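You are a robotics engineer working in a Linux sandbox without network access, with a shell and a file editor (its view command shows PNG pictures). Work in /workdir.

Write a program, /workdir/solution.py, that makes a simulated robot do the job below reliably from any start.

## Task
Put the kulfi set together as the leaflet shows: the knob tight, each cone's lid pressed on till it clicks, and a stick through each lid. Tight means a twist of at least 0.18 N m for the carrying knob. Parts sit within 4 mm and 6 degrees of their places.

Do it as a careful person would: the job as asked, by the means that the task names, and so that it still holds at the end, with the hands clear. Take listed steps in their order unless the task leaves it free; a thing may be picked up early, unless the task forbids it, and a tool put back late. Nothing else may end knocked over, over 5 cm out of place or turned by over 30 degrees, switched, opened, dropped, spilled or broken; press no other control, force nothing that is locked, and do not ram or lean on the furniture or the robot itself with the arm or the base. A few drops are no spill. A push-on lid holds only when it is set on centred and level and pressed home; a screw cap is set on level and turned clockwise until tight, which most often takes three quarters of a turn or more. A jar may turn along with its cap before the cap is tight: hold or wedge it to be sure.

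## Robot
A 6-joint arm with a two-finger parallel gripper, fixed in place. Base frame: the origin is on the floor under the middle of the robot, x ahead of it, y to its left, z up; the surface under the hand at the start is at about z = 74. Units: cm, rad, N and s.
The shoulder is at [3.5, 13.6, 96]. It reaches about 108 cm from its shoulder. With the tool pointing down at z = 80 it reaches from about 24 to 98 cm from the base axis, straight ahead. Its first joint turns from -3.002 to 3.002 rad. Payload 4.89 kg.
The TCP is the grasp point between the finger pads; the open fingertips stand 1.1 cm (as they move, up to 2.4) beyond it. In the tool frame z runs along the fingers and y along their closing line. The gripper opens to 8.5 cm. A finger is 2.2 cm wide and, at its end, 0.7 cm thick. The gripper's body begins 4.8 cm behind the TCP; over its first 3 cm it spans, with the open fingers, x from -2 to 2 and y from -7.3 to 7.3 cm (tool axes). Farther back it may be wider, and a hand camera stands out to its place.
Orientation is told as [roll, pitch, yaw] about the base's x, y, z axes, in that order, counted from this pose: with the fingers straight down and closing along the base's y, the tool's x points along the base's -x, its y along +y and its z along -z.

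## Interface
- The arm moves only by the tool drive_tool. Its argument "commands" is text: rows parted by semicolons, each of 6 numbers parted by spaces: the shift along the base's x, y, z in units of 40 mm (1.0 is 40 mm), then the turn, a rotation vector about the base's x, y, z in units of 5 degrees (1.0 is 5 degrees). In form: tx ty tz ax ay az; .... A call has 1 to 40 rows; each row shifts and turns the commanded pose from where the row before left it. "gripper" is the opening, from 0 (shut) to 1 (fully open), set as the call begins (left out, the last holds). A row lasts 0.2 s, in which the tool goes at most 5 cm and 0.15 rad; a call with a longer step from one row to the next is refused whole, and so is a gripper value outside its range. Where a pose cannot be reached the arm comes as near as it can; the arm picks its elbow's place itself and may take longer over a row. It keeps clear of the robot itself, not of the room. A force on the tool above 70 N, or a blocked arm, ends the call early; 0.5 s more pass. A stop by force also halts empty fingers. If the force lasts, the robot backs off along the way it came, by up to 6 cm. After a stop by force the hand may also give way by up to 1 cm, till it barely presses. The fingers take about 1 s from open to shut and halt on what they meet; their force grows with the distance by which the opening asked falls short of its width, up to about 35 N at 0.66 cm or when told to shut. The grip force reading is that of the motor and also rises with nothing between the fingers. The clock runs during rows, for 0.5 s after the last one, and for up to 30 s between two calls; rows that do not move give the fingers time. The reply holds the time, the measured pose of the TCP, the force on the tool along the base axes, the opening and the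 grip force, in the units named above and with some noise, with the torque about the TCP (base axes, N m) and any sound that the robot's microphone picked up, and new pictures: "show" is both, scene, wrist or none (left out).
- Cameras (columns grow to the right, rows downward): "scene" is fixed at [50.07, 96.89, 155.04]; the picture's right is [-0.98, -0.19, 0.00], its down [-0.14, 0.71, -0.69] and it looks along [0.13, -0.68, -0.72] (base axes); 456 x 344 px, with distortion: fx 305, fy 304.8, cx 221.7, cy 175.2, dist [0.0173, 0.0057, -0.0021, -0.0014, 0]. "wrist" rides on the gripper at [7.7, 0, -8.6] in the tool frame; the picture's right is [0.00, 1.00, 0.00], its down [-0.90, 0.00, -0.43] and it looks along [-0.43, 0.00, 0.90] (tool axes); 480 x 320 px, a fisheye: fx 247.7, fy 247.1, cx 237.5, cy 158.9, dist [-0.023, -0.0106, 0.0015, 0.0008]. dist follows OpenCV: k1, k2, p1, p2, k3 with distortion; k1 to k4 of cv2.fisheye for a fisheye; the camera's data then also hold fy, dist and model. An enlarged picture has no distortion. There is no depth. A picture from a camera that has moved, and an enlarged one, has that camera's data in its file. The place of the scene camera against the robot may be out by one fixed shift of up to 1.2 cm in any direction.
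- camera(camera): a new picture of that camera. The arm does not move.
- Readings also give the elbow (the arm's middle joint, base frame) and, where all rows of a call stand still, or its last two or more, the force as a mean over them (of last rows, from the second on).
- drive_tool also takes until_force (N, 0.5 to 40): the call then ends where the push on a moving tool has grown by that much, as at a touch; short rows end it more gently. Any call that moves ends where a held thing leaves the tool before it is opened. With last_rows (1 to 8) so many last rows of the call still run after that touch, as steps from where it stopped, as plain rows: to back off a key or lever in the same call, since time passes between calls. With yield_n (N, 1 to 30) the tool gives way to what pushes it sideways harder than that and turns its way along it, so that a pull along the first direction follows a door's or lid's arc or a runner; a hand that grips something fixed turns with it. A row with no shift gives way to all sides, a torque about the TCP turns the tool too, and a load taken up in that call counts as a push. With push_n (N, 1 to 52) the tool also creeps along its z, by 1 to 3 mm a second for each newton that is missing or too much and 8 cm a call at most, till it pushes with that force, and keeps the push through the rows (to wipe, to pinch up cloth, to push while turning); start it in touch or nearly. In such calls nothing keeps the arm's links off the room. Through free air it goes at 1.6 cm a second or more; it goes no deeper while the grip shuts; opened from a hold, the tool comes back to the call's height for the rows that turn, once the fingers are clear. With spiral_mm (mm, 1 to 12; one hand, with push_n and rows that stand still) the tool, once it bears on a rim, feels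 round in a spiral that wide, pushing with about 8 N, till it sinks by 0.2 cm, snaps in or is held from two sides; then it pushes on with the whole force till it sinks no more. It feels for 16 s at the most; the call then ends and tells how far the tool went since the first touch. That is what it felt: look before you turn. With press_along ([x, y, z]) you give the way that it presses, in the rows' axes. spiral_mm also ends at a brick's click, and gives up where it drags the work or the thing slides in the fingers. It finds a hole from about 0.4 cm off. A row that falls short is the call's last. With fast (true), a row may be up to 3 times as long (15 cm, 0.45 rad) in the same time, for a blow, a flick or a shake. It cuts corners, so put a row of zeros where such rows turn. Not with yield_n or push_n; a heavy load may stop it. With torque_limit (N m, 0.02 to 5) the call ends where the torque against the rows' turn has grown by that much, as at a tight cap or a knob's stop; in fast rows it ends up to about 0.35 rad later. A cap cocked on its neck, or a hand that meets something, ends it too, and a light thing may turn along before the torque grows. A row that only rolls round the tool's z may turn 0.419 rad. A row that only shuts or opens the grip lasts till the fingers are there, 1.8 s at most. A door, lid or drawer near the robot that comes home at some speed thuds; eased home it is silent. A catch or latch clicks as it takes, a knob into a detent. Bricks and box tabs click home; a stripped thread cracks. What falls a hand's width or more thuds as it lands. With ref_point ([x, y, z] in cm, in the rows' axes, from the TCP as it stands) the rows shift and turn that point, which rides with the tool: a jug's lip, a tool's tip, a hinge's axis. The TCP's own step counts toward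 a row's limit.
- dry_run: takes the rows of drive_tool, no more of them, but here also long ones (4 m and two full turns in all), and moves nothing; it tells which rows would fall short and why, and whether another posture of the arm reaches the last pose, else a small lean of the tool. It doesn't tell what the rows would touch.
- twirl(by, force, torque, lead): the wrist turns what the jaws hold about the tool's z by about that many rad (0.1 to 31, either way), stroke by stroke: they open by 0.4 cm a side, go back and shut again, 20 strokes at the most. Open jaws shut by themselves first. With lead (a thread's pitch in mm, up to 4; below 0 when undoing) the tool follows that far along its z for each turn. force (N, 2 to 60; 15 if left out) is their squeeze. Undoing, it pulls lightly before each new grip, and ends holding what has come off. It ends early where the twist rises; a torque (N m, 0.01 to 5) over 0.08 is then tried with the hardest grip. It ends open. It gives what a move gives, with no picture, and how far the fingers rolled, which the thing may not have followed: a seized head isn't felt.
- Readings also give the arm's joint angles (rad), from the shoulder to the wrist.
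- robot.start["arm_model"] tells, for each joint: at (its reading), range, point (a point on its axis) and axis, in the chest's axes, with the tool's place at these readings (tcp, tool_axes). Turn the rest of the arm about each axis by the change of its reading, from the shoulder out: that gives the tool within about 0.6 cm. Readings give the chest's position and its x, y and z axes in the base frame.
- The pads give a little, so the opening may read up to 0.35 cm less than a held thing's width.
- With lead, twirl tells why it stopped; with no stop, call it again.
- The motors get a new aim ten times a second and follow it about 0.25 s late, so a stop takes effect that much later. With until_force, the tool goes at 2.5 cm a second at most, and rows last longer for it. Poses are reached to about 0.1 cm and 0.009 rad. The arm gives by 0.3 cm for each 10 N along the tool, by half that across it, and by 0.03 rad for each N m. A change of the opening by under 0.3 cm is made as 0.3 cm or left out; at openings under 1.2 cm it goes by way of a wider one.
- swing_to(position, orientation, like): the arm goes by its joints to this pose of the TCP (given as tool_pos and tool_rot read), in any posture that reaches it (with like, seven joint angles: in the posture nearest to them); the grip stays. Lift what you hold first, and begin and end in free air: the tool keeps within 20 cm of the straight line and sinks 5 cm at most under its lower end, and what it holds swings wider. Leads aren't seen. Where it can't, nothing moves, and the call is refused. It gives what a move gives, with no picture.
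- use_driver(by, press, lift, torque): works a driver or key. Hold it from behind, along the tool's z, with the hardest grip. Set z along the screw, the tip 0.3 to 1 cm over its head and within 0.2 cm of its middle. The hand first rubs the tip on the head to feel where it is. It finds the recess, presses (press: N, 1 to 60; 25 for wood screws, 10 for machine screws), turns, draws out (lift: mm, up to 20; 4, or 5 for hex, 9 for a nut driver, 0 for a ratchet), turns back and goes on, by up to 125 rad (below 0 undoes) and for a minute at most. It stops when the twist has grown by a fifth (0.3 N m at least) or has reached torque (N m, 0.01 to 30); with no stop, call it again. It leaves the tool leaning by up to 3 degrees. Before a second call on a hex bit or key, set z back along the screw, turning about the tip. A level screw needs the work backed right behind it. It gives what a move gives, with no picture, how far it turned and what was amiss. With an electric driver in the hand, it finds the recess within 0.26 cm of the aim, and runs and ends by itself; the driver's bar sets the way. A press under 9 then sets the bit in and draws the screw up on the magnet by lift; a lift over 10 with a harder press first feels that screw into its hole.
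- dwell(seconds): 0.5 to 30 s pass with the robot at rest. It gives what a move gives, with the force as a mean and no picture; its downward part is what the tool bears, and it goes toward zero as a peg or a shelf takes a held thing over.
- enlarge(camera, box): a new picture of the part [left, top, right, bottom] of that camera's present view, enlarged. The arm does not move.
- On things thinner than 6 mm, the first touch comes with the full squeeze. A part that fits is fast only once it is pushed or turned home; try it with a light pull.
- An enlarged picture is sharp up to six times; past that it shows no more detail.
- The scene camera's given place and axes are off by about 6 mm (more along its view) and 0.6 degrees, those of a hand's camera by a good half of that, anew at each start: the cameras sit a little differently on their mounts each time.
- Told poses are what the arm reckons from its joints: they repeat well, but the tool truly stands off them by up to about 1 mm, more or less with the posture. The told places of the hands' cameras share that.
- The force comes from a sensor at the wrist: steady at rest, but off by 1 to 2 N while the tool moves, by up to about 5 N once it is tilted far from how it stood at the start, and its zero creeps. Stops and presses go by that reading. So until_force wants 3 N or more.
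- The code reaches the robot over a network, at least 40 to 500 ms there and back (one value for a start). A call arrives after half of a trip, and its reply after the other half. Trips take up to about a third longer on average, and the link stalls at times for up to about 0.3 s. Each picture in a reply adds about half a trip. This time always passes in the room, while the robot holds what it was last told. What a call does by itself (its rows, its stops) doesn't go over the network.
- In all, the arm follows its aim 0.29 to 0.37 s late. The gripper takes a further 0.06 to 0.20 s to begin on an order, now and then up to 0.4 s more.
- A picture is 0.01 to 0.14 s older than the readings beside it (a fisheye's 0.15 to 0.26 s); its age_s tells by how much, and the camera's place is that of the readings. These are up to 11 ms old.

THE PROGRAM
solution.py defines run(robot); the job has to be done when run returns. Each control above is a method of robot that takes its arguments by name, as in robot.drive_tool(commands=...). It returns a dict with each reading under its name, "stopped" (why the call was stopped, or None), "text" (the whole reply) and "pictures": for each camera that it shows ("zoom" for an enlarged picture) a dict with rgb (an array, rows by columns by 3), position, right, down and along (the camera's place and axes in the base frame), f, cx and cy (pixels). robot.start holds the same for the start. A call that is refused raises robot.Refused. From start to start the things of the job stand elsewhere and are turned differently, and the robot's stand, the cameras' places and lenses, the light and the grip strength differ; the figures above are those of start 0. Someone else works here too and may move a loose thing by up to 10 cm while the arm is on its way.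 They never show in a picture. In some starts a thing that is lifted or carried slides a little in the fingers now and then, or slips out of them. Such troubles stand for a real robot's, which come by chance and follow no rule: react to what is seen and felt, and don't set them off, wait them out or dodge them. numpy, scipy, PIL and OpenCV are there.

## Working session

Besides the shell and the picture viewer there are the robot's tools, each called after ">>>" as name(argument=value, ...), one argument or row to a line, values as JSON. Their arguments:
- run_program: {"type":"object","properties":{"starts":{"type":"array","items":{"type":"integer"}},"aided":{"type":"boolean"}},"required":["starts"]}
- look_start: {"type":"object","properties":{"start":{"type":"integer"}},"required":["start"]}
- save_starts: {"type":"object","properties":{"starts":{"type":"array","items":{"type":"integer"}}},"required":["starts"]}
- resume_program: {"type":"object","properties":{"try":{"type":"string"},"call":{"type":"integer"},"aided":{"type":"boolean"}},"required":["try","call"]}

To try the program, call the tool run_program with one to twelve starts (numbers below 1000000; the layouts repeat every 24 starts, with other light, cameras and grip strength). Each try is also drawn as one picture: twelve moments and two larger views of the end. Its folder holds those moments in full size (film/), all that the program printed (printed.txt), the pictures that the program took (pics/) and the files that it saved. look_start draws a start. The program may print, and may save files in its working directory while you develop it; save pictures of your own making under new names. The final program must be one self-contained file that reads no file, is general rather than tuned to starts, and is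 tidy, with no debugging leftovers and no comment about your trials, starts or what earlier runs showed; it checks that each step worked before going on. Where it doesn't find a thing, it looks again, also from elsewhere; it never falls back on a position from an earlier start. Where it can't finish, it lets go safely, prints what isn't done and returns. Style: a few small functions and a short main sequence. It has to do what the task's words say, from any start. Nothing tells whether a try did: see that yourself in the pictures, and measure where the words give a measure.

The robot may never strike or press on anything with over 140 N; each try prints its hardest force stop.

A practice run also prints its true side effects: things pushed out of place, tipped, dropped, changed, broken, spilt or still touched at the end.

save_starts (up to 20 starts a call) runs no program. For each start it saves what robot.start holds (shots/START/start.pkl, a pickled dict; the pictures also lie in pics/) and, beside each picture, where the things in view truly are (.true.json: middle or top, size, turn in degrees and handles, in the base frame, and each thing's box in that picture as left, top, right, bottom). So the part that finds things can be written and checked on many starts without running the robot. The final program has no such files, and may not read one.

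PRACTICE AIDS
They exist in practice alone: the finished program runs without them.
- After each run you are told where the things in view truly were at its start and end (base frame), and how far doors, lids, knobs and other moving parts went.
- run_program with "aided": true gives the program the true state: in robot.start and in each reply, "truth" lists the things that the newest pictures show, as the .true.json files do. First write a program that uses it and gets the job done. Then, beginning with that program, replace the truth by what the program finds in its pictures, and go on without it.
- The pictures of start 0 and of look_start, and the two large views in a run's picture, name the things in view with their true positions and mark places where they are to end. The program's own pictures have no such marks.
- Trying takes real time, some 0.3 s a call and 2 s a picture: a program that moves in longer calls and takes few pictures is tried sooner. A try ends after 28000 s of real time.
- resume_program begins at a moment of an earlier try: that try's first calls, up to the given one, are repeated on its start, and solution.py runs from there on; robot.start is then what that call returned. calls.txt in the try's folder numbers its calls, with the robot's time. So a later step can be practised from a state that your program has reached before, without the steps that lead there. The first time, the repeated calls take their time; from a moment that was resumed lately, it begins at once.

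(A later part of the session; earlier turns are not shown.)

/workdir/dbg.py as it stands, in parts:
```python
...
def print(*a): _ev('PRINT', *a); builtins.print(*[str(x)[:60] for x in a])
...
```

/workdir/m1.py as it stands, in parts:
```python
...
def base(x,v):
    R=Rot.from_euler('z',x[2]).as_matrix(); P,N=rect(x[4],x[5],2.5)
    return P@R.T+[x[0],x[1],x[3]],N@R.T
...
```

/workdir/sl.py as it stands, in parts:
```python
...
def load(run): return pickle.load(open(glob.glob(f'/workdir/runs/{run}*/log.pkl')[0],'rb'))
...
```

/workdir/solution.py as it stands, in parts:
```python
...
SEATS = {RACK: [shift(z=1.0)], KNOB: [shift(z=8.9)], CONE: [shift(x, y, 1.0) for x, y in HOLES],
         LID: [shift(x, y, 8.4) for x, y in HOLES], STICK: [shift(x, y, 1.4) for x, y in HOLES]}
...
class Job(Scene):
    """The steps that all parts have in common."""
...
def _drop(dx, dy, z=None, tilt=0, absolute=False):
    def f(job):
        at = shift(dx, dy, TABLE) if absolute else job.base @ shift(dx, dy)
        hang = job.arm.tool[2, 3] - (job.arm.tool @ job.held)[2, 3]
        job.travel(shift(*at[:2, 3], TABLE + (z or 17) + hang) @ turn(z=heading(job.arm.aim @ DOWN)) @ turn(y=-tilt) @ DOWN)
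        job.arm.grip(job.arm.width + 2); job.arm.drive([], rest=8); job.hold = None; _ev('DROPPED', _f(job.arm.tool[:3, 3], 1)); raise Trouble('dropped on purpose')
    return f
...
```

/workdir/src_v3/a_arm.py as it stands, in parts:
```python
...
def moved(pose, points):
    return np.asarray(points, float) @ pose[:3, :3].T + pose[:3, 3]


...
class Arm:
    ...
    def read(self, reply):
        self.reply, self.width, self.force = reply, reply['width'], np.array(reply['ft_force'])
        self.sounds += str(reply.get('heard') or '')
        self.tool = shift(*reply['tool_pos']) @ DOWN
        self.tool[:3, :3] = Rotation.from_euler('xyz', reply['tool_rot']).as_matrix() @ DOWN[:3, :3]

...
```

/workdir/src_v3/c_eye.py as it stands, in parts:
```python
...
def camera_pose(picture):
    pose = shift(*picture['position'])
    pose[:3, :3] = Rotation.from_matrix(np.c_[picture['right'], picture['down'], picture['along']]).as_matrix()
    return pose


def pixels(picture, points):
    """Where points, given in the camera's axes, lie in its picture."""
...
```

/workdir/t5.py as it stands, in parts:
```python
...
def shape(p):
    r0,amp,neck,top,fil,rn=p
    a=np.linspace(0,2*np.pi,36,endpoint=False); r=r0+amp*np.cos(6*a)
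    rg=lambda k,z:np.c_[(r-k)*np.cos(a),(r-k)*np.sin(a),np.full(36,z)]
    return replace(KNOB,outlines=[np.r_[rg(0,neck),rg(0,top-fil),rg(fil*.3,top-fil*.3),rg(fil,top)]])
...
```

View /workdir/runs/035_start95/film.png

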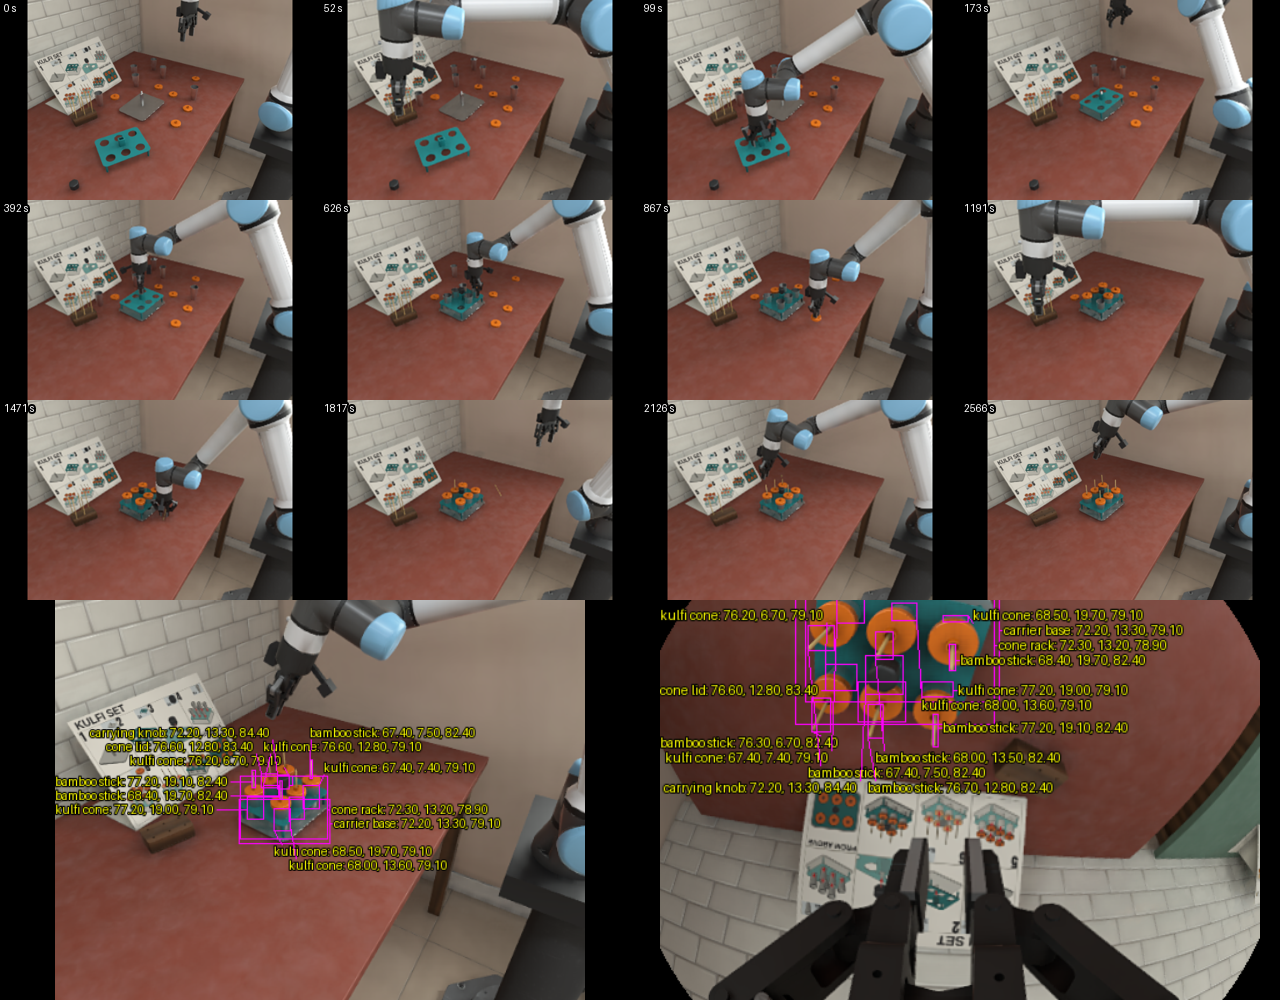

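```bash
cd /workdir && python3 ev.py 035 95 765 800 | head -30; python3 - <<'E'
import pickle,cv2,numpy as np
L=pickle.load(open('runs/035_start95/log.pkl','rb'))
ims=[]
for i,e in enumerate(L['log']):
    if e['kind']=='stick' and abs(e['pose'][2,2])<0.5:
        im=cv2.imdecode(e['pic']['rgb'],1); print(i,e['tag'],e['call'],im.shape,e['pose'][:3,3].round(1),e['pose'][:3,2].round(2),e['share'])
        ims.append(cv2.resize(im,None,fx=600/max(im.shape[:2]),fy=600/max(im.shape[:2])))
can=np.zeros((1200,1800,3),np.uint8)
for k,im in enumerate(ims[-6:]): can[k//3*600:k//3*600+im.shape[0],k%3*600:k%3*600+im.shape[1]]=im[...,::-1]
cv2.imwrite('v/a.png',can)
E
```

```text
[765 t1926] HUNT 8 stick 62.8,-11.2,74.3 q=1.00 68.6,-16.6,74.2 axis -0.71,0.71,0.00
[765 t1926] SURVEY b(91,37) s(93,36) s(90,38) s(94,40) s(90,41) s*(69,-17)
[765 t1926] pick STICK 68.6,-16.6,74.2 tilt 42 spin 2.7 room 3.3
[769 t1940] #93 measure stick q=1.00 68.71,-16.61,74.20 d 0.07,-0.07,0.06 0,0,-0
[772 t1946] #94 measure stick q=1.00 68.67,-16.59,74.20 d -0.03,0.01,-0.02 -0,-0,0
[774 t1950] width 0.36
[778 t1963] touch 46.45,17.64,86.99 0,1,-0 0.36
[778 t1966] lowered table 0.01 off -0.04,0.05
[780 t1968] #95 inspect stick q=1.00 48.82,17.79,75.51 d -0.03,0.18,0.03 -0,-0,0
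[783 t1978] #96 sight lid q=0.89 67.97,13.63,82.40 d -0.12,-0.03,0.00 0,0,1
[787 t1996] touch 65.71,13.74,88.48 0,0,-0 0.36
[787 t1997] lowered stick 0.08 off 0.08,0.04
[790 t2001] #97 confirm stick q=0.95 67.74,13.65,75.40 d -0.02,-0.00,0.03 0,1,-0
[790 t2001] FITTED 16
[790 t2001] pick STICK 89.6,37.6,74.5 tilt 8 spin 0.4 room 0.7
[794 t2012] #98 measure stick q=1.00 89.64,37.61,74.49 d 0.53,-0.15,-0.06 -1,-3,0
[797 t2018] #99 measure stick q=1.00 89.71,37.71,74.50 d 0.57,-0.14,-0.06 -1,-3,0
[799 t2023] width 0.36
82 measure 581 (480, 480, 3) [56.7 17.7 74.2] [ 0.36 -0.93  0.  ] 0.9818181818181818
83 measure 584 (480, 480, 3) [56.7 17.7 74.2] [ 0.36 -0.93  0.  ] 1.0
84 measure 638 (480, 480, 3) [57.  17.8 74.2] [ 0.34 -0.94  0.  ] 1.0
85 measure 641 (480, 480, 3) [57.  17.8 74.2] [ 0.34 -0.94  0.  ] 1.0
86 inspect 645 (480, 480, 3) [58.7 -6.5 78.7] [ 0.7  -0.71 -0.  ] 0.2
93 measure 769 (480, 480, 3) [ 68.7 -16.6  74.2] [-0.71  0.71  0.  ] 1.0
94 measure 772 (480, 480, 3) [ 68.7 -16.6  74.2] [-0.7   0.71  0.  ] 1.0
110 measure 953 (480, 480, 3) [36.9 16.3 74.2] [0.99 0.15 0.  ] 1.0
111 measure 956 (480, 480, 3) [36.9 16.3 74.2] [0.99 0.15 0.  ] 1.0
```

View /workdir/v/a.png

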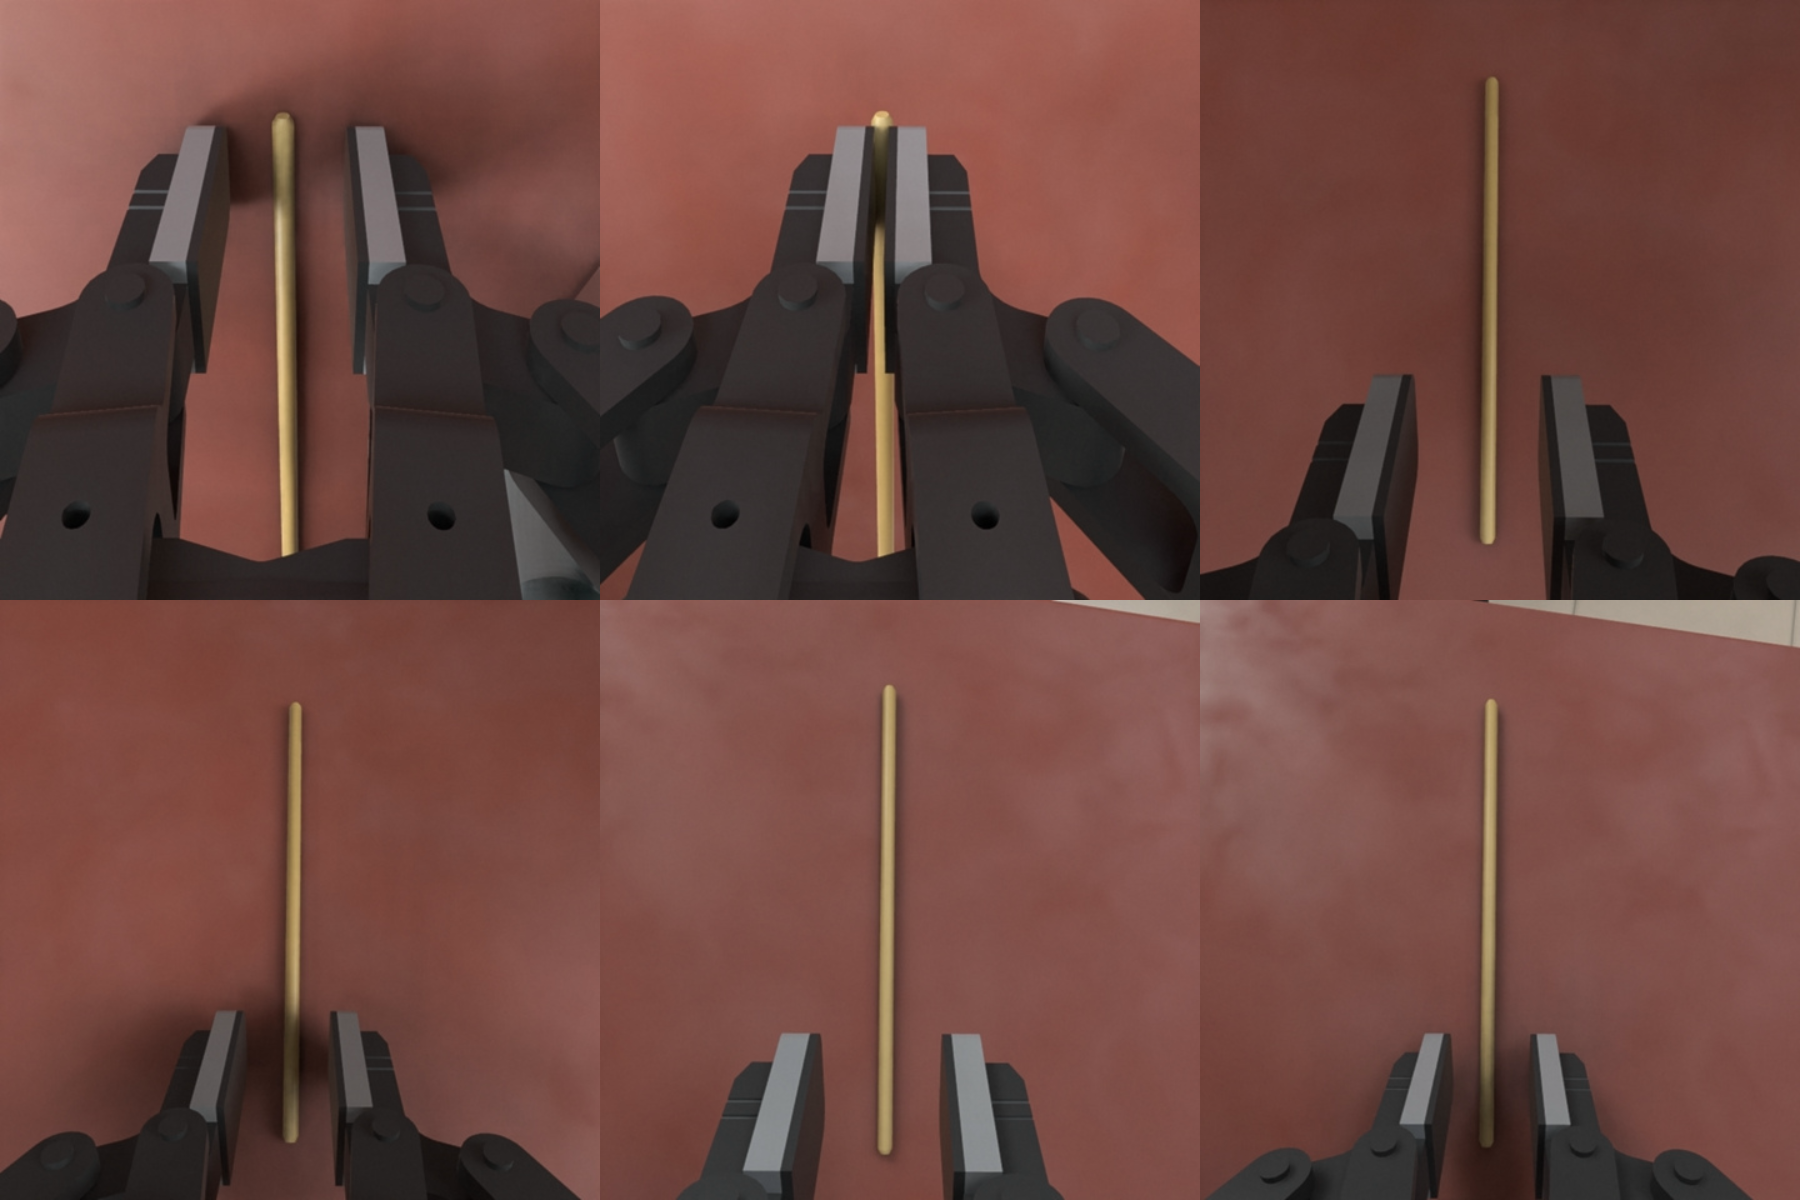

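```bash
cd /workdir && python3 - <<'E'
import pickle,cv2,numpy as np,glob
exec(''.join(open(f).read() for f in sorted(glob.glob('src/*.py'))))
rows=[]
for run in ['035_start95','035_start88','034_start79']:
    L=pickle.load(open(f'runs/{run}/log.pkl','rb'))
    for i,e in enumerate(L['log']):
        if e['kind']=='stick' and abs(e['pose'][2,2])<0.5 and e['share']>0.9:
            im=cv2.imdecode(e['pic']['rgb'],1)[...,::-1]; cam=camera_pose(e['pic'])@e['mount']
            ends=[]
            for z in (0.3,13.7):
                p=moved(inv(cam)@e['pose'],(0,0,z)); u,v=pixels(e['pic'],p); s=e['pic']['f']/p[2]*0.9
                M=np.array([[s/75,0,u-s],[0,s/75,v-s]])
                ends.append(cv2.warpAffine(im,M,(150,150),flags=cv2.WARP_INVERSE_MAP|cv2.INTER_CUBIC))
            rows.append(np.vstack(ends))
print(len(rows))
rows=rows[:20]+[rows[0]*0]*(20-len(rows[:20]))
cv2.imwrite('v/a.png',np.vstack([np.hstack(rows[:10]),np.hstack(rows[10:20])]))
E
```

```text
16
```

View /workdir/v/a.png

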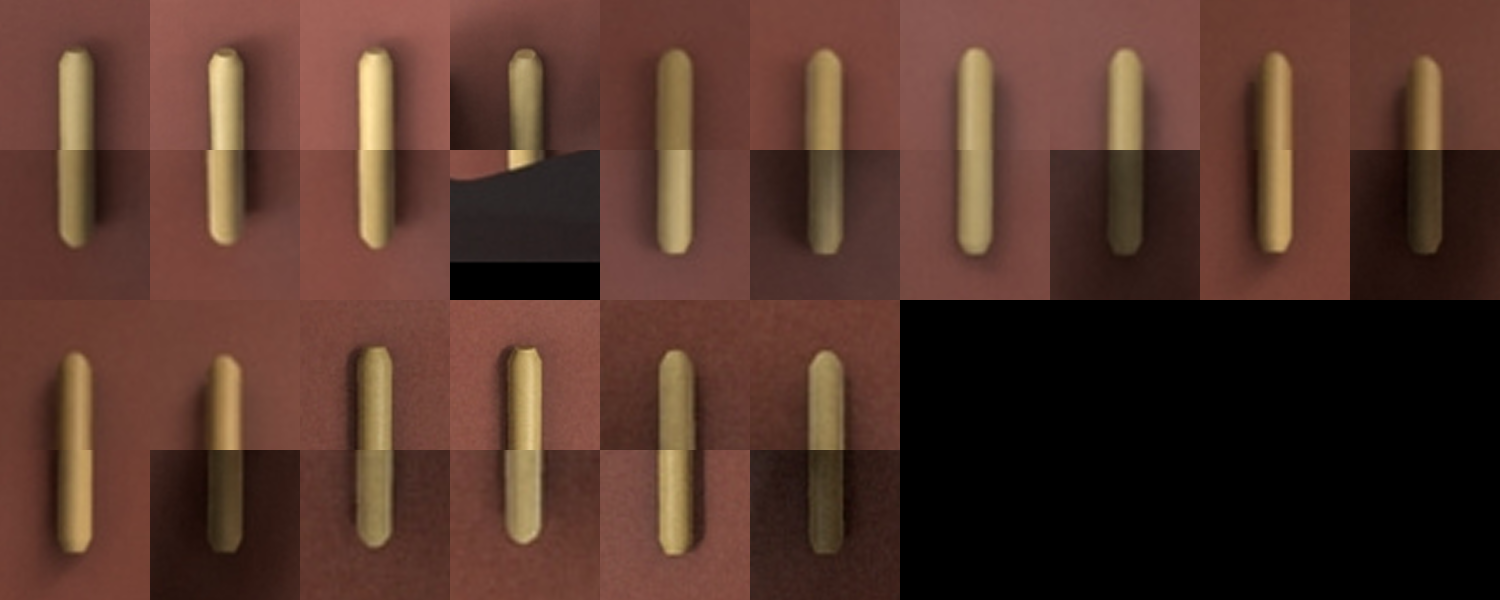

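```bash
cd /workdir && python3 ev.py 031 | grep -A1 '==' | head -40 | cut -c1-100; cat > drops.py <<'E'
# python3 drops.py start:pick:dx:dy ...  -> dev build with one forced drop over the assembly per start
import sys,glob,pickle,subprocess
SC={}
for a in sys.argv[1:]:
    s,n,dx,dy=a.split(':'); L=pickle.load(open(sorted(glob.glob(f'runs/03[15]_start{s}/log.pkl'))[-1],'rb'))
    SC[tuple(float(x) for x in L['surveys'][0]['base'][:2,3].round(1))]=(int(n),float(dx),float(dy))
print(SC)
subprocess.run(['python3','mk.py',f'''_SC={SC}
_p0=Job.pick
def _p2(self,*a):
    global _STOP_AFTER
    n,dx,dy=_SC[min(_SC,key=lambda b:norm(self.base[:2,3]-b))]
    if not _J.get('armed') and len(self.fitted)==n-1 and a[1] in SEATS: _J['armed']=1; _DROPS[_J.get('picks',0)+1]=_drop(dx,dy); _STOP_AFTER=n
    _p0(self,*a)
Job.pick=_p2'''])
E
python3 drops.py 88:2:4:0 95:2:7:3 92:3:4:0 98:5:5:1 91:8:3:2 90:7:-8:0 93:9:4:0 94:11:5:3 96:14:-3:3 97:15:4:0 99:17:3:3 100:20:-8:1; tail -8 solution.py
```

```text
== 031_start77
  OK t1132]
== 031_start78
  [54 t127] pick KNOB 95.4,47.9,74.0 tilt 48 spin -0.3 room 0.8
--
== 031_start79
  [382 t907] STOP 81.32,48.01,91.74 0,0,0 0.0  LEFT
--
== 031_start80
  [47 t116] #2 inspect rack q=0.94F 64.68,13.59,85.66 d -0.07,-0.06,0.81 0,0,-0
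--
== 031_start81
  [50 t113] lowered rack 0.89 off -0.11,0.00
--
== 031_start82
  [44 t94] HUNT 0 cone 94.0,33.6,82.0 q=0.67 94.5,33.7,74.0 axis 0.00,0.00,1.00
--
== 031_start83
  [57 t136] #4 measure knob q=1.00 87.20,51.58,74.00 d -0.66,-0.03,0.19 -0,0,-1
--
== 031_start84
  [84 t356] STOP 68.36,-8.74,100.04 0,0,0 0.28 thud LEFT
--
== 031_start85
  [81 t184] #9 inspect knob q=0.95F 55.11,20.83,88.20 d 0.08,0.05,0.68 0,-3,0
--
== 031_start86
  [97 t359] #13 measure cone q=0.17 38.52,7.84,74.00 d 1.08,-0.92,-0.00 0,-0,1
--
== 031_start87
  [47 t121] #2 inspect rack q=0.92F 54.17,18.32,85.73 d -0.12,-0.03,0.77 -0,1,-0
--
== 031_start89
  [37 t80] pick WHOLE[RACK] 78.9,73.6,74.0 tilt 24 spin -0.6 room 5.1
{(67.5, 20.1): (2, 4.0, 0.0), (72.3, 13.4): (2, 7.0, 3.0), (58.5, 17.3): (3, 4.0, 0.0), (45.8, 31.1): (5, 5.0, 1.0), (59.5, 22.0): (8, 3.0, 2.0), (63.1, 18.7): (7, -8.0, 0.0), (64.1, 38.5): (9, 4.0, 0.0), (66.1, 25.4): (11, 5.0, 3.0), (53.8, 18.3): (14, -3.0, 3.0), (62.7, 28.1): (15, 4.0, 0.0), (66.3, 17.2): (17, 3.0, 3.0), (82.3, 28.3): (20, -8.0, 1.0)}
_SC={(67.5, 20.1): (2, 4.0, 0.0), (72.3, 13.4): (2, 7.0, 3.0), (58.5, 17.3): (3, 4.0, 0.0), (45.8, 31.1): (5, 5.0, 1.0), (59.5, 22.0): (8, 3.0, 2.0), (63.1, 18.7): (7, -8.0, 0.0), (64.1, 38.5): (9, 4.0, 0.0), (66.1, 25.4): (11, 5.0, 3.0), (53.8, 18.3): (14, -3.0, 3.0), (62.7, 28.1): (15, 4.0, 0.0), (66.3, 17.2): (17, 3.0, 3.0), (82.3, 28.3): (20, -8.0, 1.0)}
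_p0=Job.pick
def _p2(self,*a):
    global _STOP_AFTER
    n,dx,dy=_SC[min(_SC,key=lambda b:norm(self.base[:2,3]-b))]
    if not _J.get('armed') and len(self.fitted)==n-1 and a[1] in SEATS: _J['armed']=1; _DROPS[_J.get('picks',0)+1]=_drop(dx,dy); _STOP_AFTER=n
    _p0(self,*a)
Job.pick=_p2
```

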